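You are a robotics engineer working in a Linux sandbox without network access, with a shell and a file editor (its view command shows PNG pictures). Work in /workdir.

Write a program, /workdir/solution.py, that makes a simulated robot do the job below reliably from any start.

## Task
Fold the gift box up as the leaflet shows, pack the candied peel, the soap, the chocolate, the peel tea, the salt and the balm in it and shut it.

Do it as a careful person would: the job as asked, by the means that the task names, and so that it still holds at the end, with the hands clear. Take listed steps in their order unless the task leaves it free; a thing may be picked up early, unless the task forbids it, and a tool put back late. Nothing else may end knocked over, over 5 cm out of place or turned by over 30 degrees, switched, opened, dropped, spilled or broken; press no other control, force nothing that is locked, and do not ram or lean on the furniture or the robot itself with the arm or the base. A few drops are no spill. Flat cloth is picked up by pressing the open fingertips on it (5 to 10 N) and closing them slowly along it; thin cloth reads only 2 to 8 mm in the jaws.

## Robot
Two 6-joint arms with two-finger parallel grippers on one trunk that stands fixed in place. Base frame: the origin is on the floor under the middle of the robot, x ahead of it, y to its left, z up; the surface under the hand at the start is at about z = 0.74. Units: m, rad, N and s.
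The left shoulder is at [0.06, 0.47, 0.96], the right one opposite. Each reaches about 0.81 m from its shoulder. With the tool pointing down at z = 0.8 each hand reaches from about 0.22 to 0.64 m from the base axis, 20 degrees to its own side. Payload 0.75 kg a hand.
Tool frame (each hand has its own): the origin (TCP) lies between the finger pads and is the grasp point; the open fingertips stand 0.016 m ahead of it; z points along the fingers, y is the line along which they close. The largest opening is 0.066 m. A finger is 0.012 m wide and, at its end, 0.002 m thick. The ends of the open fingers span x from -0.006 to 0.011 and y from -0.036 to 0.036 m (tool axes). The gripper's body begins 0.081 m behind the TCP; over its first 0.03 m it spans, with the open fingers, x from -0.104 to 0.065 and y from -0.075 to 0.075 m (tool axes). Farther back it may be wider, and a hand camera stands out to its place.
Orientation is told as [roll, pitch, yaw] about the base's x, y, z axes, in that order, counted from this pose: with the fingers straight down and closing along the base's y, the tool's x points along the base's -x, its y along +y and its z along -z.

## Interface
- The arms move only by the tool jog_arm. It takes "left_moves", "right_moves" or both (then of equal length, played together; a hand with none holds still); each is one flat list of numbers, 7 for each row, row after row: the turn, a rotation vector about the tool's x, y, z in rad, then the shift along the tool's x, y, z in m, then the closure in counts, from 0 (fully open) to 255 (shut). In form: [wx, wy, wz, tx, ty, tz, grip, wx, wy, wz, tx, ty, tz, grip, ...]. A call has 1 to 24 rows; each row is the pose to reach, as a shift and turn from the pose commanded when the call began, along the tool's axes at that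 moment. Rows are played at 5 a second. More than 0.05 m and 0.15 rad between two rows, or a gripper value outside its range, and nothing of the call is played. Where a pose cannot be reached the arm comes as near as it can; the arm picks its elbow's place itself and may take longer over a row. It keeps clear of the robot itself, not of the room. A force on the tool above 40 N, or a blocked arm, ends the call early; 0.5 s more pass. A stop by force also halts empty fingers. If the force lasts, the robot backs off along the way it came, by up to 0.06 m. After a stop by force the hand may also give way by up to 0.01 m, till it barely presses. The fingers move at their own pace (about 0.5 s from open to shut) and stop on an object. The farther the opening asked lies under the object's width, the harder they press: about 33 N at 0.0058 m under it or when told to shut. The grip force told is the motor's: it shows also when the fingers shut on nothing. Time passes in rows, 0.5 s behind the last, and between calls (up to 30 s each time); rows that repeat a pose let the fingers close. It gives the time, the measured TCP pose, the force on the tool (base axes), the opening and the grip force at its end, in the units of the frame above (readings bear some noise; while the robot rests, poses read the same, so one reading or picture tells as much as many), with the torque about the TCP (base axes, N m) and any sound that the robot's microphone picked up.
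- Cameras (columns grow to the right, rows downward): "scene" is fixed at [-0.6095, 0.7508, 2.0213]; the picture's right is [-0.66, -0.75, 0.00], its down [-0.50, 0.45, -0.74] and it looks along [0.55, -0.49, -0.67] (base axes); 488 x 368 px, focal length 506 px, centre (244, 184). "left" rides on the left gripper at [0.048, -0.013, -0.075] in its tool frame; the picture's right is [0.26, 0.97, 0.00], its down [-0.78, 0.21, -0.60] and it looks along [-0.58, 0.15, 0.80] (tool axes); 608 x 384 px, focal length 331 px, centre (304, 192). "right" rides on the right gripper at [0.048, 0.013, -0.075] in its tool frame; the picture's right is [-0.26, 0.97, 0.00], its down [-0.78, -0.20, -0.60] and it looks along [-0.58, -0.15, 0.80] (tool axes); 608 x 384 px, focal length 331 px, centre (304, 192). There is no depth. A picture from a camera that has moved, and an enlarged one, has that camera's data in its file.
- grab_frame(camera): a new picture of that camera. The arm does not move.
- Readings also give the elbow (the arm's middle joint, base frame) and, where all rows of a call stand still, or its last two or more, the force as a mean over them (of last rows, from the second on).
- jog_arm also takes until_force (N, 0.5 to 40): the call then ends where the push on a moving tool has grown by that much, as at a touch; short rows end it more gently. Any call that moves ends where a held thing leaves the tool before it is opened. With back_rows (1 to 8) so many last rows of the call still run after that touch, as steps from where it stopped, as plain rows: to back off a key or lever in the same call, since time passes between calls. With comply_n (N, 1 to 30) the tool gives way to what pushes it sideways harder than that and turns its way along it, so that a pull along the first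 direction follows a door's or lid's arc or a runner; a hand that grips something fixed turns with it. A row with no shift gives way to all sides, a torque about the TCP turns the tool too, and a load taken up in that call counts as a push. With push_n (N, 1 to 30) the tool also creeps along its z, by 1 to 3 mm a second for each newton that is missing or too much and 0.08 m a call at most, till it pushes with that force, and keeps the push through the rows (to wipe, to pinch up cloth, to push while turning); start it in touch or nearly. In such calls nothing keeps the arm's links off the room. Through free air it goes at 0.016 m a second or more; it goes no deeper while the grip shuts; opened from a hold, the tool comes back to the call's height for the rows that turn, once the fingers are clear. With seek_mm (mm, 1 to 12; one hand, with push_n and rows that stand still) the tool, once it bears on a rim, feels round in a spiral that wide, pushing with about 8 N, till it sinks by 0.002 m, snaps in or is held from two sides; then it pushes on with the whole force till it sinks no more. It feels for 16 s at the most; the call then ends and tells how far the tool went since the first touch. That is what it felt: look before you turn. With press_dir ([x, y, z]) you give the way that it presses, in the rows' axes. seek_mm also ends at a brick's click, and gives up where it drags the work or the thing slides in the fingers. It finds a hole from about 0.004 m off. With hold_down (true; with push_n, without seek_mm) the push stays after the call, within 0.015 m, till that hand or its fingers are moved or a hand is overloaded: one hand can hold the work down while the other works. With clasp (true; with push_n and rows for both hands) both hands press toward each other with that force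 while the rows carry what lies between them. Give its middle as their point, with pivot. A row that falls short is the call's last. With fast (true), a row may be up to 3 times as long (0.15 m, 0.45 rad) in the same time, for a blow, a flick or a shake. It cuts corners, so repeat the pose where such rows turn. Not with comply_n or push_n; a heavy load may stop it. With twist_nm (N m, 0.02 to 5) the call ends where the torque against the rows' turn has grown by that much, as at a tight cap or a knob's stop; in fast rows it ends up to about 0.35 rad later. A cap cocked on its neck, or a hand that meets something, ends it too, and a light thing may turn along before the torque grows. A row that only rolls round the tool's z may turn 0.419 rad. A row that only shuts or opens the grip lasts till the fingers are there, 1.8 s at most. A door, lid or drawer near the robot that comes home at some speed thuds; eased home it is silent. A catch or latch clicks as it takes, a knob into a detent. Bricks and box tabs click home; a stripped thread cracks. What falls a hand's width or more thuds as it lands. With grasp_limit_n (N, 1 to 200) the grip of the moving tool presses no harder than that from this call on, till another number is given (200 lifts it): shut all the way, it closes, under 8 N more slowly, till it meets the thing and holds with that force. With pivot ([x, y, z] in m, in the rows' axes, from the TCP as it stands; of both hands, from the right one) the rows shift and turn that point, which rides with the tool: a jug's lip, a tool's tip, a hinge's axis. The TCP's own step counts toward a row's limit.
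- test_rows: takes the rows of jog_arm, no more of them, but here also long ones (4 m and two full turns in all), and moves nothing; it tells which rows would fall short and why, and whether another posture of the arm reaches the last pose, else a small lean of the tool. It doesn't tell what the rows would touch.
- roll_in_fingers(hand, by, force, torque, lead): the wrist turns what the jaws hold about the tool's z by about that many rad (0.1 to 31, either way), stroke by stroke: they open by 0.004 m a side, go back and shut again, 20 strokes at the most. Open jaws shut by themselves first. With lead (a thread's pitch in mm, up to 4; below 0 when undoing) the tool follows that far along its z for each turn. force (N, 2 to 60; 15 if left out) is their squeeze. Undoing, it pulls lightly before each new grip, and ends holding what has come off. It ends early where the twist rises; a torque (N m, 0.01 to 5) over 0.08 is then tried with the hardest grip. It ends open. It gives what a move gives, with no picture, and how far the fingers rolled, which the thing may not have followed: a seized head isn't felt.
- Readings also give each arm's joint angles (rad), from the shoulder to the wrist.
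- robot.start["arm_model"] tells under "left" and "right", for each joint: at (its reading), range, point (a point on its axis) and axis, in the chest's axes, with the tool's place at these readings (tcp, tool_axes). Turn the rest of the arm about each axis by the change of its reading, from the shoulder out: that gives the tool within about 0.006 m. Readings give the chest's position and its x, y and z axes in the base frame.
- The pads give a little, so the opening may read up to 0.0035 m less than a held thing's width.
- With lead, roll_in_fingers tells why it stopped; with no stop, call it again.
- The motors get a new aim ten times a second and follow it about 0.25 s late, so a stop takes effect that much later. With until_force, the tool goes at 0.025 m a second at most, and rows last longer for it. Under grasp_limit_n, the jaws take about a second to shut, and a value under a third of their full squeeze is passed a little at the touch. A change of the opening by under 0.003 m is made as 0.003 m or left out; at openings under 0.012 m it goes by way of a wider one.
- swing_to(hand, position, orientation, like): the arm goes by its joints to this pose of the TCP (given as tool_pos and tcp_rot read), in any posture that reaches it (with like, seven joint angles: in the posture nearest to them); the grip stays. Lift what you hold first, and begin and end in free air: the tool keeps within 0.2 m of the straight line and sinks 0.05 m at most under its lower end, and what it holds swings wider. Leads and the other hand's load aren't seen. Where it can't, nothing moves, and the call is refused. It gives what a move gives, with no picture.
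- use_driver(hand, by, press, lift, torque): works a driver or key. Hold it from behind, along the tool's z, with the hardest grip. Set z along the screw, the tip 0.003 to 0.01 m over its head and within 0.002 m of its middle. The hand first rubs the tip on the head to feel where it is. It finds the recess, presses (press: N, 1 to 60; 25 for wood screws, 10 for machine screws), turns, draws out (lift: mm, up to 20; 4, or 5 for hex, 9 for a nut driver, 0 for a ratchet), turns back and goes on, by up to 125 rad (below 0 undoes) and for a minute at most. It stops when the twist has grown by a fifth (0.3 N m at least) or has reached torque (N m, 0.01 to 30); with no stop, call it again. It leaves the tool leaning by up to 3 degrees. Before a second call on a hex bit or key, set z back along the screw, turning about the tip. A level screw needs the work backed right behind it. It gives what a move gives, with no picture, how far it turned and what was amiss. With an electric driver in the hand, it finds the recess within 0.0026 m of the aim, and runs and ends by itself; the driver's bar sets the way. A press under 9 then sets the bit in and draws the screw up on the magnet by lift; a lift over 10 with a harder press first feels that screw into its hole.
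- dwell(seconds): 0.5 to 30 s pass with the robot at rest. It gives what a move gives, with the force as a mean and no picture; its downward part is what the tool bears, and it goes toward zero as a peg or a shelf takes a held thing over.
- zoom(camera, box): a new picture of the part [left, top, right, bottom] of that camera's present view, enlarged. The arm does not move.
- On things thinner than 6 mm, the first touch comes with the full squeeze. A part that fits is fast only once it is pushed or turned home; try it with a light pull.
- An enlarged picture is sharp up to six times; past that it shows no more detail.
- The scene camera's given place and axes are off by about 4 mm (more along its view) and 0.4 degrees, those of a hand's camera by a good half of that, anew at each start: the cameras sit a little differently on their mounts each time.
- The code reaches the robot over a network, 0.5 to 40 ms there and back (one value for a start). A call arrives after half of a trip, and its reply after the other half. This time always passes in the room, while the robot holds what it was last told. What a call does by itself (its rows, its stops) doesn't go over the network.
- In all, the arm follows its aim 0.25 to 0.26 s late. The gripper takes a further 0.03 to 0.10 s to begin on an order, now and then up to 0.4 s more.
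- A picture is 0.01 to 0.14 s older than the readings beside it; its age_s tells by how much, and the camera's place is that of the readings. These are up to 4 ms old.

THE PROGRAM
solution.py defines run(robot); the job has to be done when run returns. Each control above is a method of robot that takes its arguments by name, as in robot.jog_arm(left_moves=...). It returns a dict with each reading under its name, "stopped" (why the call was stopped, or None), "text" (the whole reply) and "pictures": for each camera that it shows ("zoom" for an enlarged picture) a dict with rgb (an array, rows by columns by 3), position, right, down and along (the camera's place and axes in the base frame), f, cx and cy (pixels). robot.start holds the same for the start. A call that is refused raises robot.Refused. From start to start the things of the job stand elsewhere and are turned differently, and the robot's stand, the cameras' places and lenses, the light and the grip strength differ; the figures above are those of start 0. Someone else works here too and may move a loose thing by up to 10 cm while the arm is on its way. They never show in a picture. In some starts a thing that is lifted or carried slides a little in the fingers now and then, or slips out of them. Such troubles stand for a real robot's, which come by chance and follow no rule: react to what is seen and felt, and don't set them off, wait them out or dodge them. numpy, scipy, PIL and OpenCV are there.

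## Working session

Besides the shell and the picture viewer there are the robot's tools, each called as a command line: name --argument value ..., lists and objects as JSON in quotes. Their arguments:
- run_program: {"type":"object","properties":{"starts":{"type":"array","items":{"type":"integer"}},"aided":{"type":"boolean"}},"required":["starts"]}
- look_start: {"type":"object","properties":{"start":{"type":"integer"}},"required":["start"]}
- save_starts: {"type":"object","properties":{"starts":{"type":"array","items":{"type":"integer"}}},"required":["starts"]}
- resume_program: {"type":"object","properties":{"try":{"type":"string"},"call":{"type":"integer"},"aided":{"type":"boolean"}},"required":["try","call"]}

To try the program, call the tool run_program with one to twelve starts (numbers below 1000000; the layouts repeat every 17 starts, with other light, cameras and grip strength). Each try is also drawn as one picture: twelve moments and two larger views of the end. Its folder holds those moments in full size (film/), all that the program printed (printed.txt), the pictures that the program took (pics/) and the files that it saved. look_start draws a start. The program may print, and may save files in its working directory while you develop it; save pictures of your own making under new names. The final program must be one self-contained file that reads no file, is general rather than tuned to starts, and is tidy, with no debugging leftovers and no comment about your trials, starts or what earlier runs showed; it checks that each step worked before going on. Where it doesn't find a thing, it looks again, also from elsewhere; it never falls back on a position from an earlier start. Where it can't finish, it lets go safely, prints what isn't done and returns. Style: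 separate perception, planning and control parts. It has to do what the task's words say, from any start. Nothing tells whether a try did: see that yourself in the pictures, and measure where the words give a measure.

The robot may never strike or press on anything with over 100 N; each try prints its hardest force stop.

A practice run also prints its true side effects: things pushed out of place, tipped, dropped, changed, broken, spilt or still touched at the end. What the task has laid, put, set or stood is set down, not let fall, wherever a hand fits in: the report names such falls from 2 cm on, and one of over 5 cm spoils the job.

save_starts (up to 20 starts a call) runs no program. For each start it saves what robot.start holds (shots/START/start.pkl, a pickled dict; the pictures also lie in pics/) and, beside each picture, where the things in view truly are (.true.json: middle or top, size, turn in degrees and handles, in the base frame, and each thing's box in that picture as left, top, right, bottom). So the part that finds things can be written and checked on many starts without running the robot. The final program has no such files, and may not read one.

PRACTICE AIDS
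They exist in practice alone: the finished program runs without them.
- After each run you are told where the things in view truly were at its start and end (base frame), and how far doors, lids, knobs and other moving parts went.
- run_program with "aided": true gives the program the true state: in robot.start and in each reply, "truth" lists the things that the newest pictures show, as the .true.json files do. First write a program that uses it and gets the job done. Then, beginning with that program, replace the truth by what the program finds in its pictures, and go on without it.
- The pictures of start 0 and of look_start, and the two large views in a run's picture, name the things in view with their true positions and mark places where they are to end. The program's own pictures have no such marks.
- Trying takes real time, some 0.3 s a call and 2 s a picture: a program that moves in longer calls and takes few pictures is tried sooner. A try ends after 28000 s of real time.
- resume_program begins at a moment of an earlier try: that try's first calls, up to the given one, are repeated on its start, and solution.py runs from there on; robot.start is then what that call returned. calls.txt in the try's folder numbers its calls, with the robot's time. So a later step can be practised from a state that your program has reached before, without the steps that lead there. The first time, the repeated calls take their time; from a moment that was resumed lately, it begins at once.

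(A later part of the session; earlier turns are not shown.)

```bash
cd /workdir && cat src/d_planning.py
```

```text
# ======================================================================
# Planning: the moves that the job is made of
# ======================================================================

CLEAR = 0.12
LOOKOUTS = {
    "left": [(-0.15, 0.3, 2.1, 0.85, 1.5, -0.1), (0.35, 0.2, 2.0, 0.15, 0.35, -1.65), (0.2, -0.1, 2.6, 1.3, 0.5, -2.1),
             (0.45, 0.65, 1.3, 0.0, 1.35, -2.15), (1.4, 0.55, 1.5, -1.25, 1.0, -2.35),
             (1.55, 0.1, 2.3, -1.65, 1.05, -1.85), (1.2, 0.6, 1.15, -0.1, 1.7, 0.65)],
    "right": [(0.6, 0.2, 2.1, -0.25, 0.4, -0.5), (1.4, 0.45, 1.6, -1.1, 0.75, -2.6), (0.6, 0.9, 0.85, 0.4, 1.6, -1.05),
              (0.1, 0.45, 2.0, 0.95, 1.3, -1.3), (1.4, 0.5, 1.4, -0.55, 1.6, 0.8), (0.3, 0.75, 1.4, 1.1, 1.15, 2.55),
              (0.15, -0.3, 2.6, 1.6, 0.8, 1.5)]}
PARKED = {hand: hand_pose(vec(0.33, -0.36 * MIRROR[hand], 0.97), -UP, vec(0, 1, 0)) for hand in HANDS}


def outward(hand, point):
    """The level direction from that hand's shoulder to a point."""
    return unit((point - SHOULDER[hand]) * [1, 1, 0])


def tries(count, trouble):
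    """Counts the attempts at a step, and fails when they are used up."""
    yield from range(count)
    raise Failed(trouble)


class Moves:
    """What the hands can do with the box, and what is known of it."""

    def __init__(self, body):
        self.body, self.arms = body, body.arms
        self.box = Box(FOLDING_PLACE)
        self.firm = ()

    def note(self, text):
        pass

    # ---- getting about ----

    def move(self, hand, steps, speed=0.15):
        if not self.body.move(speed=speed, **{hand: steps}):
            raise Missed(f"the {hand} hand met something")

    def rise(self, hand, height=CLEAR):
        """Lets go of any push and takes the hand straight up."""
        arm = self.arms[hand]
        here = arm.tool if arm.push.any() else arm.goal
        if here[2, 3] < TABLE + height - 0.005:
            self.move(hand, [Step(here, push=0), shifted(here, UP * (TABLE + height - here[2, 3]))])

    def go_over(self, hand, T, width, height=CLEAR):
        arm = self.arms[hand]
        self.rise(hand, height)
        if arm.adrift:
            self.body.swing(hand, arm.aim)
        if not self.body.travel(hand, arm.joints(shifted(T, UP * max(TABLE + height - T[2, 3], 0))), width):
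            raise Missed(f"the {hand} hand met something on its way")

    def park(self, hand):
        self.go_over(hand, PARKED[hand], None)

    def make_good(self, hand, T, local=TIP, ways=(1, 1, 1), within=0.0012):
        """Moves on by what a point of the hand still lacks of its place in the pose T."""
        arm = self.arms[hand]
        for _ in range(4):
            lack = (apply(T, local) - apply(arm.tool, local)) * ways
            if np.linalg.norm(lack) < within:
                break
            self.move(hand, [shifted(arm.goal, 0.8 * lack * min(1, 0.01 / np.linalg.norm(lack)))], 0.03)

    def stand_off(self):
        """Both hands let go of what they hold or touch, and draw back."""
        for hand, arm in sorted(self.arms.items(), key=lambda item: -item[1].push[2]):
            if arm.tool[2, 3] < TABLE + CLEAR + 0.03:
                width = min(arm.width + 0.015, OPEN) if arm.width > 0.0015 else 0.0
                back = shifted(arm.tool, 0.01 * UP - 0.03 * arm.tool[:3, 2])
                self.body.move(0.06, **{hand: [Step(arm.tool, width, 0)] * 4 + [back]})
                self.body.move(**{hand: [shifted(back, UP * max(TABLE + CLEAR - back[2, 3], 0))]})

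    @contextmanager
    def attempt(self):
        """Frees the hands where what is tried within goes wrong, so that it can be looked at and tried again."""
        try:
            yield
        except Missed as why:
            self.note(f"MISSED {why}")
            self.stand_off()

    # ---- looking ----

    def get_bearings(self):
        """Finds the flat blank, and by it how both arms truly stand."""
        for hand in HANDS:
            self.body.swing(hand, self.arms[hand].joints(PARKED[hand]))
        for _ in tries(4, "the flat box was not found"):
            views = []
            for hand in HANDS:
                for joints in LOOKOUTS[hand]:
                    self.body.travel(hand, vec(*joints), OPEN)
                    views.append(self.body.look(hand))
                self.park(hand)
            found = calibrate_on_blank(views)
            if found:
                errors, self.box = found
                for hand in HANDS:
                    self.arms[hand].errors = errors[hand]
                return

    def view_of(self, hand, point, distance=0.28, way=None, slope=66):
        """Looks at a point along the level direction `way`, from as nearly that slope as the arm allows."""
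        arm = self.arms[hand]
        way = outward(hand, point) if way is None else unit(way)
        right = np.cross(UP, way)

        def tool(slope):
            along = leaning(way, 100 - slope)
            place = point - distance * leaning(way, 90 - slope)
            return pose(np.column_stack([right, np.cross(along, right), along]), place) @ inverse(arm.told_mount)

        self.go_over(hand, arm.easiest(tool(s) for s in range(slope, 20, -4)), OPEN)
        return self.body.look(hand)

    def survey(self, hand, x, y, names=(), distance=0.28, **how):
        """Looks at that part of the box, if need be from farther off, and brings what is known of it up to date."""
        for k in tries(3, "the box was lost from sight"):
            view = self.view_of(hand, self.box.point(x + 0.02 * k, y), distance + 0.04 * k, **how)
            box, agreement = follow_box(view, self.box, names, self.firm)
            self.note_fit(view, box, agreement)
            if agreement.share() > (0.75, 0.65, 0.5)[k]:
                self.box = box
                return view

    # ---- holding and shifting the box ----

    def press(self, hand, x, y, force, lean):
        """Presses the shut fingers on a panel that lies flat, and learns by the touch how high they truly are."""
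        arm = self.arms[hand]
        T = finger_pose(self.box.point(x, y, CARD / 2), leaning(vec(0, MIRROR[hand], 0), lean), vec(0, 1, 0))
        self.go_over(hand, T, 0)
        self.move(hand, [shifted(T, 0.012 * UP)])
        self.move(hand, [T, Step(push=-force / 2 * UP), Step(push=-force * UP)], 0.03)
        lift = arm.lift + TABLE + CARD - arm.lowest()
        if abs(lift) > 0.0045:
            raise Missed(f"the {hand} fingers did not come down on the card")
        arm.lift = lift

    def slide(self, place):
        """The left hand presses on the box's floor and slides the box to that place, where it goes on holding it."""
        arm = self.arms["left"]
        self.press("left", 0, 0.04, 15, 35)
        shift = vec(*(place[:2] - self.box.place[:2]), 0)
        end = apply(arm.tool, TIP) + shift
        self.move("left", [shifted(arm.goal, shift)], 0.06)
        self.box = self.box.moved(shift)
        for _ in range(5):
            lack = (end - apply(arm.tool, TIP)) * [1, 1, 0]
            if np.linalg.norm(lack) < 0.002:
                break
            self.move("left", [shifted(arm.goal, lack)], 0.04)
        self.move("left", [arm.tool], 0.04)

    def take(self, hand, name, point, along, states, force=15, depth=0.035, width=0.03):
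        """Grips a standing panel so that the hand can follow it through those states of the box."""
        arm = self.arms[hand]
        grips = [Grip(name, point, along, side) for side in (1, -1)]
        grips = [grip for grip in grips if all(arm.at_ease(grip.on(box)) for box in states)]
        if not grips:
            raise Failed(f"the {hand} hand cannot reach the {name}")
        grip = min(grips, key=lambda grip: max(abs(arm.joints(grip.on(box))[5]) for box in states))
        T = pose(grip.on(states[0])[:3, :3], grip.on(self.box)[:3, 3])
        above = shifted(T, -depth * T[:3, 2])
        self.go_over(hand, above, width)
        self.move(hand, [above])
        self.make_good(hand, above, within=0.002)
        self.body.limit_grip(hand, force)
        self.move(hand, [shifted(arm.goal, depth * T[:3, 2])], 0.06)
        self.make_good(hand, T)
        self.move(hand, [Step(width=0)] * 6)
        self.note("  gripped")
        if not 0.0008 < arm.width < 0.008:
            raise Missed(f"the {name} is not in the fingers")
        return grip

    def let_go(self, hand, width=0.026, depth=0.04):
        arm = self.arms[hand]
        self.move(hand, [Step(arm.tool, push=0)] + [Step(width=width)] * 2, 0.05)
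        self.move(hand, [shifted(arm.goal, -depth * arm.goal[:3, 2])], 0.08)

    def carry(self, place):
        """The left hand takes the box to that place by its near side."""
        arm, start = self.arms["left"], self.box.place
        way = [Box(start + t * (place - start), self.box.angles) for t in np.linspace(0, 1, 5)]
        self.take("left", "left side", (-0.129, 0.04, 0), (1, 0), way)
        held = inverse(self.box.frame) @ arm.tool
        self.move("left", [shifted(box.frame @ held, 0.004 * UP) for box in way] + [way[-1].frame @ held], 0.07)
        self.box = way[-1]
        self.make_good("left", self.box.frame @ held, within=0.002)
        self.let_go("left")

    def bring_to(self, place, within=0.012, askew=4):
        """Sees to it that the box stands at that place, square to the robot."""
        for _ in tries(4, "the box could not be put in place"):
            if apart(self.box.place, place) < within and abs(self.box.place[2] - place[2]) < rad(askew):
                return
            with self.attempt():
                self.carry(place)
            self.survey("left", 0, 0.04)

    # ---- folding a panel that lies flat, with one hand ----

    def land(self, hand, T, width, force):
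        """Comes down on the pose T from above and presses there."""
        hover = shifted(T, 0.008 * UP)
        self.go_over(hand, T, width)
        self.move(hand, [shifted(T, 0.06 * UP)])
        self.make_good(hand, shifted(T, 0.06 * UP), within=0.002)
        self.move(hand, [hover], 0.08)
        self.make_good(hand, hover)
        self.move(hand, [shifted(self.arms[hand].goal, -0.008 * UP), Step(push=-force / 2 * UP),
                         Step(push=-force * UP)], 0.03)

    def stroke(self, name, at, depth, sway, most, force):
        """One left finger pins the card behind a crease; the other takes the panel's edge up, to `most` degrees."""
        hand, arm, crease = "left", self.arms["left"], Crease(self.box, name, at)
        side = 1 if np.cross(crease.up, crease.out) @ outward(hand, crease.hinge) < 0 else -1
        reach, height = depth * np.cos(rad(crease.fold)), depth * np.sin(rad(max(crease.fold, 0)))
        flat = height < 0.004

        def rolled(point, finger, degrees, gap):
            return finger_pose(point, unit(sway - crease.way(degrees + 90)), side * crease.way(degrees), finger, gap)

        self.body.limit_grip(hand, 8)
        if flat:
            width = min(depth + (0.004 if name == "inner wall" else 0.014), OPEN)
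            foot = crease.hinge + (depth + 0.006) * crease.out - CARD / 2 * UP
            self.land(hand, rolled(foot, side, -6, width), width, 3)
            foot = foot - 0.007 * crease.out
            self.move(hand, [shifted(arm.goal, -0.007 * crease.out)], 0.02)
            self.make_good(hand, rolled(foot, side, -6, width), pad_end(side, width), (1, 1, 0), 0.0015)
            foot = apply(arm.tool, pad_end(side, width)) * [1, 1, 0] + TABLE * UP
            self.move(hand, [Step(rolled(foot, side, -5, width), push=-force * UP)], 0.02)
            level = arm.lowest(side)
            for degrees in np.arange(-3.0, 1.5, 0.35):
                self.move(hand, [rolled(foot, side, degrees, width)], 0.02)
                if arm.lowest(side) > max(level + 0.0003, arm.lowest(-side) - 0.0033):
                    break
            self.note(f"  level {degrees:.1f} rise {(arm.lowest(side) - level) * 1000:.2f}")
            start, back, height = degrees, arm.width - depth, 0.0
        else:
            start, back = -1.0, min(OPEN - 0.005 - reach + FLARE * height, 0.032)
            self.land(hand, rolled(crease.hinge - back * crease.out + CARD / 2 * UP, -side, start, OPEN), OPEN, force)
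        pin = apply(arm.tool, pad_end(-side, arm.width)) * [1, 1, 0] + (TABLE + CARD) * UP
        back = back if flat else (crease.hinge - pin) @ crease.out

        def lead(degrees):
            """By how much the panel is ahead of the hand's roll while its edge sticks to the finger."""
            return np.arcsin(min((height + back * np.sin(rad(degrees))) / depth, 0.93))

        def carried(degrees):
            gap = depth * np.cos(lead(degrees)) + back * np.cos(rad(degrees)) - FLARE * height
            return Step(rolled(pin, -side, degrees, gap), gap - (0.010 if flat else 0.007))

        roll = next((a for a in range(42, 15, -1) if a + np.degrees(lead(a)) <= most), 15)
        self.move(hand, [carried(start)] * 5, 0.02)
        self.note("  touch")
        rolls = np.r_[np.arange(start, 4, 0.5 if flat else 1), np.linspace(4, roll, 26 if flat else 17)]
        self.move(hand, [carried(a) for a in rolls], 0.035)
        fold = roll + np.degrees(lead(roll))
        if lead(roll) > rad(58) and most > 120:
            self.note("  rolled")
            lean = rad(roll) + FLARE
            fold = min(np.degrees(lean + np.arccos(-np.cos(lean) * back / depth)), most)
            gap = (back * np.sin(rad(fold)) + CARD) / np.sin(rad(fold - roll))
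            self.body.limit_grip(hand, 16)
            self.move(hand, [Step(rolled(pin, -side, roll, gap), max(gap - 0.006, 0), -(force + 2) * UP)], 0.008)
        self.body.wait(6.0)
        self.note(f"  held {fold:.0f} back {back * 1000:.1f} grip {arm.grip * 1000:.1f}")
        self.move(hand, [Step(rolled(pin, -side, roll, OPEN), OPEN, -10 * UP)], 0.02)
        self.move(hand, [Step(arm.tool, push=0), shifted(rolled(pin, -side, roll, OPEN), 0.005 * UP),
                         shifted(rolled(pin + 0.004 * crease.out, -side, 15, OPEN), 0.012 * UP)], 0.06)
        self.box = self.box.folded({name: rad(min(rest_after(fold), 90))})

    def fold_flat_panel(self, name, at, depth, enough, most, sway=0.0, force=16):
        """Strokes a panel up until it stays folded by `enough` degrees: more firmly after a slip, less after a stop."""
        home = self.box.place
        for _ in tries(10, f"the {name} would not fold"):
            before, change = self.box.fold(name), -3
            if before > enough:
                return
            with self.attempt():
                if apart(self.box.place, home) > 0.035:
                    self.slide(home)
                    self.survey("left", 0, 0.04)
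                self.stroke(name, at, depth, self.box.way(0, sway), most, force)
                change = 3
            x, y, _ = self.box.local(Crease(self.box, name, at).hinge)
            self.survey("left", 0.5 * x, y - 0.03, [name])
            self.note(f"{name} force {force}")
            if change < 0 or self.box.fold(name) < before + 8:
                force = np.clip(force + change, 9, 28)
```

```bash
cd /workdir && cat src/e_job.py
```

```text
# ======================================================================
# Planning: the job, step by step
# ======================================================================

EAR_PLACE = vec(0.368, 0.21, 0.0)
FRONT_PLACE = vec(0.355, 0.025, 0.0)
LID_PLACE = vec(0.415, 0.03, 0.0)
PACKING_PLACE = vec(0.36, -0.02, 0.0)
FRONT = ("front wall", "wall top", "inner wall")
TRAY = {"left side": 89, "right side": 89, "left front ear": 90, "right front ear": 90}
ROLL_COURSE = [(0, 55), (8, 80), (13, 105), (25, 120), (60, 120)]
RIDGE_Y, RIDGE_Z = -0.0765, 0.0595
FORMER_X = 0.06
SLOTS = {False: [(0.056, -0.027), (-0.056, -0.027), (0.0, 0.029)], True: [(0.057, 0.029), (-0.057, 0.029), (0.0, -0.027)]}
SHELF_LOOKOUTS = [(0.38, -0.30), (0.52, -0.28), (0.45, -0.42), (0.60, -0.36), (0.30, -0.40), (0.55, -0.12)]
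GRASP_HEIGHT, GRASP_LEAN, GRASP_FORCE = 0.007, 12, 4


def in_radians(degrees):
    return {name: rad(angle) for name, angle in degrees.items()}


def past_leaflet(points):
    """How far the points reach into the room ahead that is left to the leaflet."""
    points = points[abs(points[:, 1]) < 0.23]
    return np.max(points[:, 0] - 0.595 - 0.3 * (points[:, 2] - TABLE), initial=-1.0)


class Job(Moves):
    """The leaflet's steps, each tried until it is seen to be done."""

    # ---- the sides and their ears ----

    def fold_sides(self):
        shift = vec(0.335, 0.13 - 0.09 * self.box.place[2], 0) - self.box.point(-HALF_X, 0.04)
        allowed = max(past_leaflet(self.box.corners()), 0)
        shift[0] -= max(past_leaflet(self.box.moved(shift).corners()) - allowed, 0)
        with self.attempt():
            self.slide(self.box.moved(shift).place)
        self.survey("left", 0, 0.04)
        self.fold_flat_panel("left side", 0.04, 0.0547, 75, 139)
        self.bring_to(FOLDING_PLACE)
        self.fold_flat_panel("right side", 0.06, 0.0547, 75, 139, sway=-0.15)

    def square_side(self, name, end=146.5):
        """Presses a side down into the box, farther than a stroke takes it, so that it stays upright."""
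        arm, crease = self.arms["left"], Crease(self.box, name, 0.03)

        def on_side(degrees):
            along = leaning(-crease.out, np.interp(degrees, (78, 135), (25, 5)))
            return hand_pose(crease.point(degrees, 0.045, CARD / 2 + 0.002), along, self.box.way(1, 0))

        start, force = shifted(on_side(78), 0.012 * crease.out), 10
        self.go_over("left", start, 0)
        self.move("left", [start])
        self.move("left", [on_side(a) for a in np.linspace(78, end, 8)], 0.04)
        for _ in range(12):
            self.move("left", [Step(push=-force * UP)] * 3)
            force = np.clip(force + 0.7 * (end - crease.angle_of(apply(arm.tool, TIP))), 0, 34)
            self.note(f"  side {crease.angle_of(apply(arm.tool, TIP)):.1f} next {force:.0f}")
        self.move("left", [Step(arm.tool, push=0)] + [on_side(a) for a in np.linspace(140, 80, 6)] + [start], 0.05)

    def square_sides(self):
        self.bring_to(EAR_PLACE)
        for name in ("left side", "right side"):
            ears = [ear for ear in NAMES if PANELS[ear][0] == name]
            for _ in tries(3, f"the {name} would not stand upright"):
                with self.attempt():
                    self.hold_blank(0, -0.11)
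                    self.square_side(name)
                    self.box = self.box.folded(in_radians({name: 87} | dict.fromkeys(ears, -12)))
                self.survey("left", 0, 0, [name, *ears])
                self.note(name)
                if self.box.fold(name) > 83:
                    break

    def hold_blank(self, x, y):
        """The right hand presses there on the part of the blank that still lies flat, unless it does so already."""
        right = self.arms["right"]
        if not right.push.any() or apart(right.tool[:3, 3], self.box.point(x, y)) > 0.04:
            self.park("left")
            self.press("right", x, y, 15, 38)

    def fold_ear(self, name, end=155):
        """Grips an ear, turns it well past square, holds it there and brings it back to where it rests."""
        wall, (x, y), _, _ = PANELS[name]
        across, along = np.sign(x), np.sign(y)

        def states(*degrees):
            return [self.box.folded({wall: rad(89.5), name: rad(a)}) for a in np.linspace(*degrees, 8)]

        there, back = states(max(self.box.fold(name), -22), end), states(end, rest_after(end) - 4)
        grip = self.take("left", name, (across * 0.131, along * 0.119, 0), (-across, 0), there, 20)
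        self.move("left", [grip.on(box) for box in there], 0.05)
        self.make_good("left", grip.on(there[-1]))
        self.body.wait(6.0)
        self.note("  turned")
        self.box = self.box.folded({name: back[-1].angles[name]})
        self.move("left", [grip.on(box) for box in back], 0.05)
        self.let_go("left")

    def fold_ears(self):
        for name, hold in (("left back ear", -0.06), ("right back ear", -0.06), ("right front ear", -0.06),
                           ("left front ear", 0.07)):
            for _ in tries(4, f"the {name} would not fold"):
                with self.attempt():
                    self.hold_blank(hold, -0.175)
                    self.fold_ear(name)
                self.survey("left", 0, 0, [name])
                self.note(name)
                if self.box.fold(name) > 83:
                    break
        self.park("right")

    # ---- the front wall ----

    def front(self, wall, top, inner):
        return self.box.folded(in_radians(dict(zip(FRONT, (wall, top, inner)))))

    def raise_front_wall(self):
        """Grips the inner wall and lifts the front wall by it, long enough for its crease to set."""
        wall, inner = self.box.fold("front wall"), self.box.fold("inner wall")
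        there = [self.front(a, 0, b) for a, b in np.linspace((wall, inner), (70, 46), 9)]
        back = [self.front(a, 0, b) for a, b in np.linspace((70, 46), (40, 54), 4)]
        grip = self.take("right", "inner wall", (-0.05, -0.185, 0), (0, 1), there, 20)
        self.move("right", [grip.on(box) for box in there], 0.05)
        self.make_good("right", grip.on(there[-1]))
        self.body.wait(6.0)
        self.note("  raised")
        self.move("right", [grip.on(box) for box in back], 0.05)
        self.box = back[-1]
        self.let_go("right")

    def under_front_wall(self, degrees, force=0, off=0.0):
        """The open right hand with its lower fingertip on the front wall, folded by that angle."""
        crease, inward = Crease(self.box, "front wall", FORMER_X), self.box.way(0, 1)
        tip = crease.point(degrees, 0.053, CARD / 2 + off)
        return Step(hand_pose(tip, leaning(inward, 52), inward, pad_end(-1, OPEN)), OPEN,
                    force * crease.way(degrees + 90))

    def former(self, top, inner):
        """One fingertip on the upright front wall and the other on the inner wall, with its creases so folded."""
        box, inward = self.front(90, top, inner), self.box.way(0, 1)
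        tip = Crease(box, "front wall", FORMER_X).point(90, 0.033)
        span = Crease(box, "inner wall", FORMER_X).point(inner, 0.026) - tip
        lean = np.clip(np.degrees(np.arctan2(span @ UP, span @ inward)), -3, 52)
        gap = min(np.linalg.norm(span), OPEN)
        return Step(hand_pose(tip, leaning(inward, lean), inward, pad_end(-1, gap)), gap,
                    5 * inward - 3 * np.sin(rad(top + inner)) * UP)

    def roll_front_wall(self):
        """One finger stands the front wall up against the ears; the other then draws the inner wall over and down."""
        right, wall = self.arms["right"], self.box.fold("front wall")
        under = self.under_front_wall(wall, off=0.006).tool
        start = shifted(under, -0.05 * under[:3, 2])
        self.body.limit_grip("right", 30)
        self.go_over("right", start, OPEN)
        self.move("right", [start])
        self.make_good("right", start, within=0.002)
        self.move("right", [under], 0.05)
        self.note("  ready")
        self.move("right", [self.under_front_wall(a, f) for a, f in np.linspace((wall, 1), (94, 6), 8)], 0.04)
        self.box = self.box.moved(self.box.way(0, self.box.local(apply(right.tool, pad_end(-1, right.width)))[1]
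                                               + HALF_Y + CARD / 2))
        self.note(f"  up {self.box.place * 1000}")
        self.move("right", [self.former(*ROLL_COURSE[0])], 0.03)
        for first, last in zip(ROLL_COURSE, ROLL_COURSE[1:]):
            self.move("right", [self.former(*state) for state in np.linspace(first, last, 8)], 0.04)
            self.note(f"  formed {np.round(last[:3])}")
        self.move("right", [Step(width=0)] * 8)
        self.body.wait(3.0)
        self.note("  squeezed")
        if not 0.005 < right.width < 0.024:
            raise Missed("the front wall is not between the fingers")
        self.move("right", [Step(right.tool, push=0)], 0.02)
        self.box = self.front(90, 35, 128).folded(in_radians(TRAY))

    def press_tabs_home(self):
        """The left fingers press on the wall's top, beside the right ones that hold it folded, till the tabs click."""
        self.survey("left", -0.03, 0.01, distance=0.3, slope=54)
        self.note("  seen")
        T = hand_pose(self.box.point(-0.078, RIDGE_Y, RIDGE_Z), leaning(self.box.way(0, -1), 30), self.box.way(1, 0))
        self.go_over("left", shifted(T, self.box.way(0, 0.06)), 0, 0.11)
        self.move("left", [shifted(T, 0.012 * UP)])
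        self.make_good("left", shifted(T, 0.012 * UP))
        self.move("left", [shifted(self.arms["left"].goal, -0.012 * UP)], 0.02)
        clicks = self.body.clicks
        self.move("left", [Step(push=-force * UP) for force in (5, 10, 15)], 0.02)
        for _ in range(4):
            for squeeze, force in ((30, 15), (14, 24), (8, 29), (5, 32)):
                self.body.limit_grip("right", squeeze)
                self.move("left", [Step(push=-force * UP)] * 10)
                self.note(f"  squeeze {squeeze} push {force}")
            if self.body.clicks > clicks:
                break
        self.body.wait(4.0)
        self.rise("left")
        self.park("left")
        self.let_go("right", 0.03)
        self.box = self.front(90, 79, 101) if self.body.clicks > clicks else self.front(52, 32, 72)

    def fold_front(self):
        self.fold_flat_panel("inner wall", 0.0, 0.0524, 52, 112, force=22)
        for _ in tries(3, "the front wall would not lock"):
            with self.attempt():
                if not self.arms["left"].push.any():
                    self.park("right")
                    self.slide(FRONT_PLACE)
                    self.survey("right", 0, -0.1, ["inner wall"] if self.box.fold("front wall") < 28 else ())
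                    self.note("front held")
                if self.box.fold("front wall") < 28:
                    self.raise_front_wall()
                else:
                    self.roll_front_wall()
                    self.press_tabs_home()
            self.survey("right", 0, -0.07, ["front wall", "inner wall"])
            self.note("front")
            if self.box.fold("front wall") > 84:
                break
        self.box = self.front(90, 79, 101).folded(in_radians(TRAY))
        self.firm = (*FRONT, *TRAY)
        self.park("right")

    # ---- the back wall and the lid ----

    def crease_lid(self):
        """Creases the lid's wings and its flap while the lid still lies on the table."""
        with self.attempt():
            self.slide(LID_PLACE)
        self.survey("left", 0, 0.15)
        self.fold_flat_panel("left lid wing", 0.016, 0.047, 76, 170, force=13)
        self.fold_flat_panel("right lid wing", 0.016, 0.047, 76, 170, sway=0.2)
        self.fold_flat_panel("lid flap", 0.0, 0.0462, 45, 95)

    def hold_by_ridge(self):
        """The right fingers press on the front wall's top, well out of the lid's way."""
        T = hand_pose(self.box.point(0, RIDGE_Y, RIDGE_Z), leaning(self.box.way(0, 1), 52), self.box.way(0, 1))
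        self.go_over("right", T, 0, 0.14)
        self.move("right", [shifted(T, 0.012 * UP)])
        self.make_good("right", shifted(T, 0.012 * UP))
        self.move("right", [shifted(self.arms["right"].goal, -0.012 * UP), Step(push=-6 * UP), Step(push=-12 * UP)], 0.03)

    def back(self, wall, lid, flap=None):
        return self.box.folded(in_radians({"back wall": wall, "lid": lid} | ({"lid flap": flap} if flap else {})))

    def from_behind(self, point, lean):
        """The left hand's pose with its shut fingertips at that point, pointing toward the box's front."""
        return hand_pose(point, leaning(self.box.way(0, -1), lean), self.box.way(0, 1, -1))

    def behind_lid(self, wall, lid, radius, lean=72):
        return self.from_behind(Crease(self.back(wall, lid), "lid").point(lid, radius, CARD / 2 + 0.002), lean)

    def lift_lid(self):
        """Lifts the lid by its flap, so that it stays far enough off the table for a finger to get under it."""
        there = [self.back(0.3 * a, 0.7 * a) for a in np.linspace(self.box.fold("back wall", "lid"), 46, 6)]
        back = [self.back(0.3 * a, 0.7 * a) for a in np.linspace(46, 18, 4)]
        grip = self.take("left", "lid flap", (0.0, 0.315, 0), (0, -1), there)
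        self.move("left", [grip.on(box) for box in there], 0.08)
        self.make_good("left", grip.on(there[-1]), within=0.003)
        self.body.wait(5.0)
        self.note("  lifted")
        self.move("left", [grip.on(box) for box in back], 0.08)
        self.box = back[-1]
        self.let_go("left")
        self.note("  let go")

    def push_back_wall_up(self):
        """The left fingers get under the lid, work down to its crease and push the back wall upright."""
        scoop = [self.from_behind(self.box.point(0, y, z), lean) for y, z, lean in
                 ((0.315, 0.012, 45), (0.272, 0.012, 45), (0.258, 0.06, 70), (0.215, 0.07, 75), (0.165, 0.06, 72))]
        self.go_over("left", scoop[0], 0, 0.14)
        self.move("left", scoop, 0.07)
        self.note("  under")
        for wall, lid in ((30, 36), (45, 33), (60, 32), (75, 30), (90, 28)):
            T = self.behind_lid(wall, lid, 0.048)
            self.move("left", [T], 0.05)
            self.make_good("left", T, within=0.003)
            self.note(f"  wall {wall} {lid}")
        self.body.wait(6.0)
        self.note("  held")
        self.move("left", [self.behind_lid(70, 22, 0.048), self.behind_lid(45, 12, 0.055)], 0.08)
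        self.box = self.back(48, 12)
        self.leave_lid()

    def leave_lid(self):
        """The left hand comes out from under the lid."""
        out = shifted(self.arms["left"].goal, self.box.way(0, 0.08))
        self.move("left", [out, shifted(out, self.box.way(0, 0.02, 0.08))])

    def raise_back_wall(self):
        self.bring_to(PACKING_PLACE, 0.008, 3)
        for _ in tries(3, "the back wall would not stand up"):
            with self.attempt():
                self.hold_by_ridge()
                self.lift_lid()
                self.push_back_wall_up()
            self.survey("right", 0, 0.03, ["back wall", "lid"], 0.33)
            self.note("back wall")
            if self.box.fold("back wall") > 30:
                return

    # ---- packing ----

    def look_into_box(self):
        """The gifts that lie in the box."""
        view = self.survey("right", 0, 0, distance=0.33)
        gifts = find_gifts(view, self.box.point(0, 0, CARD / 2), 0.11)
        return {name: gift for name, gift in gifts.items()
                if np.all(abs(self.box.local(gift.foot)[:2]) < (HALF_X - 0.015, HALF_Y - 0.015))}

    def look_for_gifts(self, names):
        """Looks over the table until those gifts have been seen, or all of it has."""
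        gifts = {}
        for x, y in SHELF_LOOKOUTS:
            view = self.view_of("right", vec(x, y, TABLE), 0.36)
            seen = find_gifts(view, vec(x, y, TABLE), 0.25)
            gifts |= {name: gift for name, gift in seen.items() if name in names}
            if len(gifts) == len(names):
                break
        return gifts

    def grasp_pose(self, foot, way, lean):
        """The right hand round a gift, leaning toward `way` and closing across it."""
        return hand_pose(foot + GRASP_HEIGHT * UP, leaning(way, lean), np.cross(UP, way))

    def plain_grasp(self, gift):
        """The way to lean for a grasp with which the gift can go into the box, if the arm has room for one."""
        out = outward("right", gift.foot)
        ways = [turn(rad(a) * UP) @ out for a in (0, 30, -30)] if gift.round else [gift.along, -gift.along]
        for way in sorted(ways, key=lambda way: -way @ out):
            T = self.grasp_pose(gift.foot, way, GRASP_LEAN)
            if self.arms["right"].at_ease(T) and past_leaflet(apply(T, np.vstack(hand_hulls(OPEN)))) < 0:
                return way

    def pick(self, gift, way, lean):
        """Checks from close above where the gift lies, grips it and tells the hand's pose against its foot."""
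        arm = self.arms["right"]
        T = self.grasp_pose(gift.foot, way, lean)
        hover = shifted(T, -0.07 * T[:3, 2])
        self.go_over("right", hover, OPEN)
        self.move("right", [hover])
        seen = find_gifts(self.body.look("right"), gift.foot, 0.04).get(gift.name)
        self.note_gift(gift, seen)
        if not seen or apart(seen.foot, gift.foot) > 0.02:
            raise Missed(f"the {gift.name} is no longer where it was")
        if not gift.round:
            way = max((s * a for a in (seen.along, np.cross(UP, seen.along)) for s in (1, -1)), key=lambda a: a @ way)
        T = self.grasp_pose(seen.foot, way, lean)
        self.body.limit_grip("right", GRASP_FORCE)
        self.move("right", [shifted(T, 0.022 * UP)], 0.1)
        self.make_good("right", shifted(T, 0.022 * UP))
        self.move("right", [shifted(arm.goal, -0.022 * UP)], 0.05)
        self.make_good("right", T)
        self.move("right", [Step(width=0)] * 9)
        self.note("  picked")
        if not gift.kind.width - 0.005 < arm.width < gift.kind.length + 0.003:
            raise Missed(f"the {gift.name} is not in the fingers")
        return apply(arm.tool, TIP)[2] - TABLE

    def set_down(self, foot, way, lean, height, over):
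        """Carries the held gift at the height `over`, sets it down and lets it go."""
        arm, width = self.arms["right"], self.arms["right"].width
        T = shifted(self.grasp_pose(foot, way, lean), (height - GRASP_HEIGHT) * UP)
        self.go_over("right", T, None, over)
        if abs(arm.width - width) > 0.004:
            raise Missed("the gift slipped out of the fingers")
        self.move("right", [shifted(T, 0.022 * UP)], 0.08)
        self.make_good("right", shifted(T, 0.022 * UP))
        self.move("right", [shifted(arm.goal, -0.0225 * UP)], 0.04)
        self.make_good("right", shifted(T, -0.0005 * UP), ways=(0, 0, 1))
        self.note("  down")
        self.move("right", [Step(width=min(width + 0.007, OPEN))] * 5)
        self.move("right", [shifted(arm.goal, 0.02 * UP)], 0.05)

    def fetch(self, gift, others):
        """Brings a gift that lies far out to a free spot nearer by."""
        arm, out = self.arms["right"], outward("right", gift.foot)
        ways = [s * a for a in (gift.along, np.cross(UP, gift.along)) for s in (1, -1)]
        way = out if gift.round else max(ways, key=lambda way: way @ out)
        spots = [vec(x, y, TABLE) for x in np.arange(0.34, 0.51, 0.02) for y in np.arange(-0.42, -0.21, 0.02)]
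        for lean in (28, 34, 40):
            for spot in sorted(spots, key=lambda spot: apart(spot, gift.foot)):
                if (all(apart(spot, other.foot) > 0.085 for other in others) and apart(spot, gift.foot) > 0.05
                        and all(arm.at_ease(self.grasp_pose(foot, way, lean)) for foot in (gift.foot, spot))):
                    self.set_down(spot, way, lean, self.pick(gift, way, lean), 0.05)
                    return gift._replace(foot=spot)
        raise Failed(f"the {gift.name} is out of reach")

    def pack(self):
        self.park("left")
        loose = {}
        for _ in tries(16, "not all gifts could be packed"):
            packed = self.look_into_box()
            self.note(f"packed {[(n[:4], np.round(self.box.local(g.foot)[:2] * 1000).tolist()) for n, g in packed.items()]}")
            names = [name for name in GIFTS if name not in packed]
            if not names:
                return
            if not any(name in loose for name in names):
                loose = self.look_for_gifts(names)
            if not loose:
                continue
            gift = min((loose[name] for name in names if name in loose), key=lambda g: apart(g.foot, SHOULDER["right"]))
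            others, loose = {name: other for name, other in loose.items() if name != gift.name}, {}
            with self.attempt():
                if self.plain_grasp(gift) is None:
                    gift = self.fetch(gift, others.values())
                slots = [self.box.point(x, y, CARD / 2) for x, y in SLOTS[gift.round]]
                slot = max(slots, key=lambda slot: min([0.04] + [apart(slot, g.foot) for g in packed.values()]))
                height = self.pick(gift, self.plain_grasp(gift), GRASP_LEAN)
                self.set_down(slot, self.box.way(1, 0), GRASP_LEAN, height, 0.095)
                loose = others
```

```bash
cd /workdir && cat dev/dv.py dev/x_lid.py dev/lg.sh dev/fake.py dev/load.py
```

```text
from load import *
import pickle,os,json
from PIL import Image
class Rec:
    """counts calls, keeps last truth"""
    keep=False
    def __init__(s,robot): s._r=robot; s.n=0; s.start=robot.start; s.Refused=robot.Refused; s.truth=robot.start.get('truth'); s.log=[]
    def __getattr__(s,k):
        f=getattr(s._r,k)
        def g(**kw):
            s.n+=1; r=f(**kw)
            if r.get('truth'):
                new={t['name']:t for t in r['truth']}
                if s.keep and s.truth: new={**{t['name']:t for t in s.truth},**new}
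                s.truth=list(new.values())
            if r.get('stopped'): log('  STOP',s.n,r['stopped'][:90],show='left the tool' not in r['stopped'])
            if r.get('heard'): log('  SOUND',s.n,r['heard'],show=True)
            return r
        return g
SHORT={'right side':'RS','left side':'LS','right back ear':'RBE','left back ear':'LBE','right front ear':'RFE','left front ear':'LFE','front wall':'FW','wall top':'WT','inner wall':'IW','back wall':'BW','lid':'LID','right lid wing':'RW','left lid wing':'LW','lid flap':'FLAP'}
LONG={v:k for k,v in SHORT.items()}
def tr(robot,allp=False):
    if not robot.truth: return ''
    d={t['name']:t for t in robot.truth}; b=d.get('gift box')
    o=f"box {b['centre']} y{b['yaw']:.0f} t{b['tilt']} " if b else ''
    return o+' '.join(f"{SHORT[n]}={d['gift box '+n]['now']:g}" for n in SHORT if 'gift box '+n in d and (allp or abs(d['gift box '+n]['now'])>0.6))
def ckpt(name,robot,state):
    import copy
    B=state['B']; r=B.robot; B.robot=None; rep=B.reply; B.reply={k:v for k,v in rep.items() if k!='pictures'}
    pickle.dump((robot.n,state),open(name+'.pkl','wb')); B.robot=r; print('CKPT',name,robot.n)
def resume(path,robot):
    n,state=pickle.load(open('/workdir/runs/'+path+'.pkl','rb')); robot.n=n; state['B'].robot=robot
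    for a in state['B'].arms.values(): a.__dict__.setdefault('adrift',False); a.__dict__.setdefault('wanted',a.ordered)
    return state
def snap(robot,P,half=0.1):
    c=pickle.load(open('/workdir/dev/scene_cam.pkl','rb')) if 'pictures' not in robot.start or 'scene' not in robot.start['pictures'] else robot.start['pictures']['scene']
    q=np.asarray(P)-c['position']; d=q@c['along']; u=c['cx']+c['f']*q@c['right']/d; v=c['cy']+c['f']*q@c['down']/d; w=c['f']*half/d
    robot.zoom(camera='scene',box=[int(max(u-w,0)),int(max(v-.75*w,0)),int(min(u+w,488)),int(min(v+.75*w,368))])
def setcam(i):
    c=pickle.load(open(f'/workdir/shots/{i}/start.pkl','rb'))['pictures']['scene']; pickle.dump(c,open('/workdir/dev/scene_cam.pkl','wb'))

def overlay(view,box,name=None):
    im=view.rgb.copy(); im[view.hidden>0]=im[view.hidden>0]//2+np.uint8([0,0,60])
    for n,F in box.frames().items():
        Q=in_front(apply(inverse(view.camera)@F,OUTLINES[n]))
        if len(Q)>2: cv2.polylines(im,[np.round(np.clip(view.pixels(Q),-3e4,3e4)*16).astype(np.int32)],True,(0,255,0),1,cv2.LINE_AA,4)
    if name: Image.fromarray(im).save(name+'.png')
    return im
def bs(box): return f"({box.place[0]*1000:.1f},{box.place[1]*1000:.1f},{np.degrees(box.place[2]):.1f}) "+' '.join(f"{SHORT[n]}={np.degrees(a):.0f}" for n,a in box.angles.items() if abs(a)>0.02)
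LOG=[]
def log(*a,show=False):
    t=' '.join(map(str,a)); open('log.txt','a').write(t+'\n')
    if show: print(t)
class DevJob(Job):
    verbose=False; watch=None; both=False; show=False
    def note(s,text):
        r=s.body.robot
        if text.startswith(' '):
            A=' '.join(f"{h[0].upper()} w={a.width*1000:.1f} sq={a.squeeze:.0f} F={np.linalg.norm(a.force):.0f} e={(a.tool[:3,3]-a.goal[:3,3])*1000}" for h,a in s.arms.items() if a.tool[2,3]<0.93)
            t=''
            if s.verbose:
                r.grab_frame(camera=s.watch or 'scene')
                if s.both: r.keep=True; [r.grab_frame(camera=c) for c in ('left','right','scene') if c!=(s.watch or 'scene')]; r.keep=False
                t=tr(r)
            log(f"[{r.n}] {text}: {A} | {t}",show=s.show); return
        log(f"[{r.n}] {text}: {bs(s.box)} sh={getattr(s,'sh',0):.2f} | {tr(r)}",show=s.show or 'MISS' in text)
    def note_fit(s,v,box,ag):
        r=s.body.robot; s.sh=ag.share(); overlay(v,box,f'ov{r.n:04d}')
        if s.sh<0.75: log(f'[{r.n}] POOR FIT {s.sh:.2f} {bs(box)}',show=True)
    def note_gift(s,gift,seen):
        r=s.body.robot; T={t['name']:t for t in r.truth or []}; t=T.get(gift.name)
        log(f"[{r.n}] glance {gift.name} far={gift.foot[:2]*1000} near={seen.foot[:2]*1000 if seen else None} true={t and t['centre']}")
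_look=Body.look
def _saving_look(s,hand):
    v=_look(s,hand); r=s.robot
    if isinstance(r,Rec) and r.n>50: pickle.dump(dict(view=v.__dict__|dict(warmth=None,tint=None,hidden=v.hidden>0),truth=r.truth),open(f'view{r.n:04d}.pkl','wb'))
    return v
Body.look=_saving_look
def load_view(path):
    d=pickle.load(open(path,'rb')); v=View.__new__(View); v.__dict__.update(d['view']); v.hidden=v.hidden.astype(np.float32)
    soft=cv2.GaussianBlur(v.rgb.astype(np.float32),(0,0),0.7); v.warmth=soft[...,0]-soft[...,2]; v.tint=np.log(soft[...,0]+12)-np.log(soft[...,2]+12)
    return v,d['truth']
def save(name,J):
    B=J.body; r=B.robot; B.robot=None; B.reply={k:v for k,v in B.reply.items() if k!='pictures'}
    pickle.dump((r.n,dict(B=B,box=J.box,firm=J.firm)),open(name+'.pkl','wb')); B.robot=r; log('CKPT',name,r.n,tr(r),show=True)
def again(path,robot):
    robot=Rec(robot); S=resume(path,robot); S['B'].__dict__.setdefault('clicks',0); J=DevJob(S['B']); J.box=S['box']; J.firm=S.get('firm',()); return J
STAGES=['get_bearings','fold_sides','square_sides','fold_ears','fold_front','crease_lid','raise_back_wall','pack','shut']
def stages(robot,after=None,last='shut',**opts):
    J=again(after,robot) if after else DevJob(Body(Rec(robot))); J.__dict__.update(opts)
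    first=STAGES.index(after.split('/')[1])+1 if after else 0
    try:
        for n in STAGES[first:STAGES.index(last)+1]: getattr(J,n)(); save(n,J)
    except (Failed,robot.Refused) as why: log('FAILED',J.body.robot.n,why,show=True)
    return J
from dv import *
def lift_lid(J):
    J.press('right',0.0,-0.005,18,20)
    st=lambda *d:[J.box.folded({'back wall':rad(a*0.3),'lid':rad(a*0.7)}) for a in np.linspace(*d,6)]
    there=st(0,46)
    g=J.take('left','lid flap',(0.0,0.315,0),(0,-1),there,15)
    J.move('left',[g.on(b) for b in there],0.08); J.make_good('left',g.on(there[-1]),within=0.003); J.body.wait(5); J.note('  lifted')
    back=st(46,18); J.move('left',[g.on(b) for b in back],0.08); J.box=back[-1]
    J.let_go('left'); J.note('  let go'); J.note('lift')
def tip(J,y,z,lean): return J.from_behind(J.box.point(0,y,z),lean)
def push_up(J):
    T=tip(J,0.315,0.012,45)
    J.go_over('left',T,0,0.14)
    J.move('left',[T,tip(J,0.272,0.012,45),tip(J,0.258,0.06,70)],0.08); J.note('  scooped')
    J.move('left',[tip(J,0.215,0.07,75),tip(J,0.165,0.06,72)],0.06); J.make_good('left',tip(J,0.165,0.06,72),within=0.003); J.note('  under')
    for w,l in ((30,36),(45,33),(60,32),(72,32)):
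        T=J.on_lid(w,l,0.048,72); J.move('left',[T],0.05); J.make_good('left',T,within=0.003); J.note(f'  wall {w} {l}')
    J.body.wait(6); J.note('  held')
    J.move('left',[J.on_lid(55,25,0.048,72),J.on_lid(35,15,0.055,72)],0.08); J.note('  back'); J.note('push')
    J.box=J.box.folded({'back wall':rad(38),'lid':rad(18)})
def fork(J,rear,front,fixed=1):
    span=rear-front; gap=min(np.linalg.norm(span),OPEN)
    return Step(hand_pose(rear if fixed>0 else front,np.cross(span,J.box.way(1,0)),span,pad_end(fixed,gap)),gap)
def close(J):
    J.move('left',[J.on_lid(w,l,r,lean) for w,l,r,lean in ((55,20,0.048,72),(75,24,0.048,72),(89,28,0.05,70),(89,45,0.052,64),(89,58,0.054,58))],0.05)
    J.make_good('left',J.on_lid(89,58,0.054,58),within=0.003,ways=(0,1,1))
    J.note('  half'); save('half',J)
def tucker(J,l,f,off=0.0,a=0.03):
    box=J.box.folded({'back wall':rad(90),'lid':rad(l),'lid flap':rad(f)})
    return fork(J,Crease(box,'lid').point(l,0.127),Crease(box,'lid flap').point(f,a,CARD/2+off))
def sync(J):
    L=J.arms['left']; y=apply(inverse(J.box.frame),apply(L.tool,TIP))[1]-HALF_Y-CARD/2-0.0015
    J.box=Box(J.box.place+np.r_[J.box.way(0,y)[:2],0],J.box.angles); print('   shift',round(y*1000,1))
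def shut(J,peak=106):
    R=J.arms['right']; L=J.arms['left']; f0=np.degrees(J.box.angles['lid flap'])
    J.move('right',[Step(R.tool,push=0),shifted(R.tool,J.box.way(0,-0.004,0.005)),shifted(R.tool,J.box.way(0,-0.06,0.01)),shifted(R.tool,J.box.way(0,-0.07,0.12))],0.08)
    J.note('  off ridge'); J.watch='right'
    J.box=Box(J.box.place+np.r_[J.box.way(0,-0.008)[:2],0],J.box.angles)
    S=tucker(J,65,f0,0.012); J.move('right',[Step(shifted(S.tool,0.06*UP),S.width)]); J.make_good('right',shifted(S.tool,0.06*UP),within=0.002)
    J.move('right',[shifted(R.goal,-0.06*UP)],0.05); J.note('  on lid')
    T=J.from_behind(J.box.point(0,HALF_Y+CARD/2+0.0015,0.047),70)
    J.move('left',[shifted(L.tool,J.box.way(0,0.02,0.01)),shifted(T,J.box.way(0,0.035,0.035)),shifted(T,J.box.way(0,0.03))],0.08); J.make_good('left',shifted(T,J.box.way(0,0.03)),within=0.002)
    J.move('left',[shifted(L.goal,J.box.way(0,-0.03))],0.03); J.make_good('left',T,ways=(0,1,0),within=0.002); sync(J); J.note('  backstop'); save('backstop',J)
    for l,f,p in ((66,80,1),(67,peak,2)):
        S=tucker(J,l,f); J.move('right',[Step(S.tool,S.width,J.box.way(0,p))],0.03)
        sync(J); S=tucker(J,l,f); J.make_good('right',S.tool,pad_end(-1,S.width),within=0.0015,ways=(0,1,1)); J.note(f'  tuck {l} {f}')
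    lack=R.goal[:3,3]-S.tool[:3,3]
    J.move('right',[Step(shifted(T.tool,lack),T.width) for T in (tucker(J,71,peak),tucker(J,76,peak-4))],0.03); J.note('  in'); save('tucked',J)
    def press(l):
        p=Crease(J.box.folded({'back wall':rad(90),'lid':rad(l)}),'lid').point(l,0.127)
        return Step(hand_pose(p,leaning(J.box.way(0,1),20),J.box.way(0,1),pad_end(1,0.06)),0.06)
    J.move('right',[Step(press(76).tool,0.06,0),press(84),press(91)],0.03)
    J.make_good('right',press(91).tool,pad_end(1,0.06),ways=(0,0,1)); J.note('  down')
    J.move('left',[shifted(L.tool,J.box.way(0,0.03,0.03))],0.05); J.note('  left off'); save('down',J)
    J.move('right',[shifted(R.goal,0.005*UP),shifted(R.goal,0.04*UP)],0.02); J.note('  right off')
    for t in (3,10,30):
        J.body.wait(t); J.note(f'  wait {t}')
def ridge(J,y=-0.077):
    T=hand_pose(J.box.point(0,y,0.0595),leaning(J.box.way(0,1),52),J.box.way(0,1))
    J.go_over('right',T,0,0.14); J.move('right',[shifted(T,0.012*UP)]); J.make_good('right',shifted(T,0.012*UP))
    J.move('right',[T,Step(push=-6*UP),Step(push=-12*UP)],0.03)
#!/bin/bash
# lg.sh [run dir pattern] : compact log
d=$(ls -d /workdir/runs/${1:-*} | tail -1); sed -E 's/ +/ /g; s/\[ /[/g; s/ \]/]/g; s/box \[([0-9.]+), ([-0-9.]+), [0-9.]+\]/@\1,\2/' $d/log.txt | { if [ -n "$2" ]; then sed -E "s/ ($2)=[-0-9.]+//g"; else cat; fi; } | cut -c1-230
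"""kinematic dry run: checks reach and clearances"""
from dv import *
from scipy.spatial import cKDTree, ConvexHull
def surf(h,step=0.008):
    H=ConvexHull(h); out=[]
    for s in H.simplices:
        a,b,c=h[s]; n=int(max(np.linalg.norm(a-b),np.linalg.norm(a-c),np.linalg.norm(b-c))/step)+1
        out+=[a+(b-a)*i/n+(c-a)*j/n for i in range(n+1) for j in range(n+1-i)]
    out=np.array(out); return out[np.unique(np.round(out/step*1.3),axis=0,return_index=True)[1]]
_H=hand_hulls(0); FP=[surf(h) for h in _H[:2]]; BP=np.vstack([surf(h,0.012) for h in _H[2:]])
def pts(hand,q,w):
    e,wr,T=chain(hand,q)
    return apply(T,np.vstack([FP[0]+[0,w/2,0],FP[1]-[0,w/2,0]])),apply(T,BP),e+(wr-e)*np.linspace(0,1,12)[:,None]
class DryBody(Body):
    def __init__(s,start=11):
        class R: pass
        r=R(); r.start=pickle.load(open(f'/workdir/shots/{start}/start.pkl','rb')); super().__init__(r); s.reset(); s.job=None; s.rows=0
    def reset(s): s.m=dict(hands=9,table=9,stand=9,leaf=9,box=9,bend=9,q1=0,q5=0,q4=9,q3=0)
    def report(s,tag): print(f"{tag:22s}",' '.join(f"{k}={v*1000:.0f}" if k in('hands','table','stand','leaf','box') else f"{k}={v:.2f}" for k,v in s.m.items()),'rows',s.rows); s.reset()
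    def play(s,plan,**kw):
        for row in zip(*plan.values()):
            s.rows+=1
            for h,(q,st) in zip(plan,row):
                a=s.arms[h]; a.aim=a.q=q; a.read=forward(h,q); a.grip=a.width=st.width; a.push=st.push
            P={h:pts(h,a.q,a.width) for h,a in s.arms.items()}; m=s.m
            L,R=[np.vstack(P[h][:2]) for h in HANDS]
            m['hands']=min(m['hands'],cKDTree(L).query(R,distance_upper_bound=0.1)[0].min(),cKDTree(L).query(P['right'][2])[0].min()-0.04,cKDTree(R).query(P['left'][2])[0].min()-0.04)
            for h in plan:
                A=np.vstack(P[h][:2]); q=s.arms[h].q
                m['table']=min(m['table'],P[h][1][:,2].min()-TABLE)
                m['stand']=min(m['stand'],np.maximum(A[:,0]-0.183,A[:,2]-0.835).min())
                m['leaf']=min(m['leaf'],np.maximum.reduce([0.61+(A[:,2]-TABLE)*0.35-A[:,0],A[:,1]-0.2,A[:,2]-1.05]).min())
                if s.job is not None:
                    fr=s.job.box.frames(); rim=np.einsum('nij,nj->ni',np.array([fr[n] for n in NAMES])[RIM_PANEL][:,:3],np.c_[RIM_POINT,np.ones(len(RIM_POINT))])
                    m['box']=min(m['box'],cKDTree(rim).query(P[h][1])[0].min())
                m['bend']=min(m['bend'],q[2]-CRANK); m['q1']=max(m['q1'],q[1]); m['q5']=max(m['q5'],abs(q[5])); m['q4']=min(m['q4'],q[4]); m['q3']=max(m['q3'],abs(q[3]))
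        return True
    def limit_grip(s,h,f): pass
    def wait(s,t): s.rows+=int(t*5)
    def look(s,h): return None
    def swing(s,h,q): s.arms[h].adrift=False; s.travel(h,q)
class DryJob(Job):
    def note(s,text):
        if not text.startswith(" "): s.body.report(text)
    def survey(s,hand,x,y,names=(),distance=0.28,**how): s.view_of(hand,s.box.point(x,y),distance,**how)
def dry(place=(0.399,0.06,0.244),angles={}):
    B=DryBody(); J=DryJob(B); J.box=Box(place,{LONG[k]:rad(v) for k,v in angles.items()}); B.job=J; J.park('left'); J.park('right'); B.reset(); return J
"""dev: load all src files in one namespace"""
import glob
for _f in sorted(glob.glob('/workdir/src/*.py')):
    exec(compile(open(_f).read(),_f,'exec'),globals())
np.set_printoptions(precision=1,suppress=True,linewidth=200)
```

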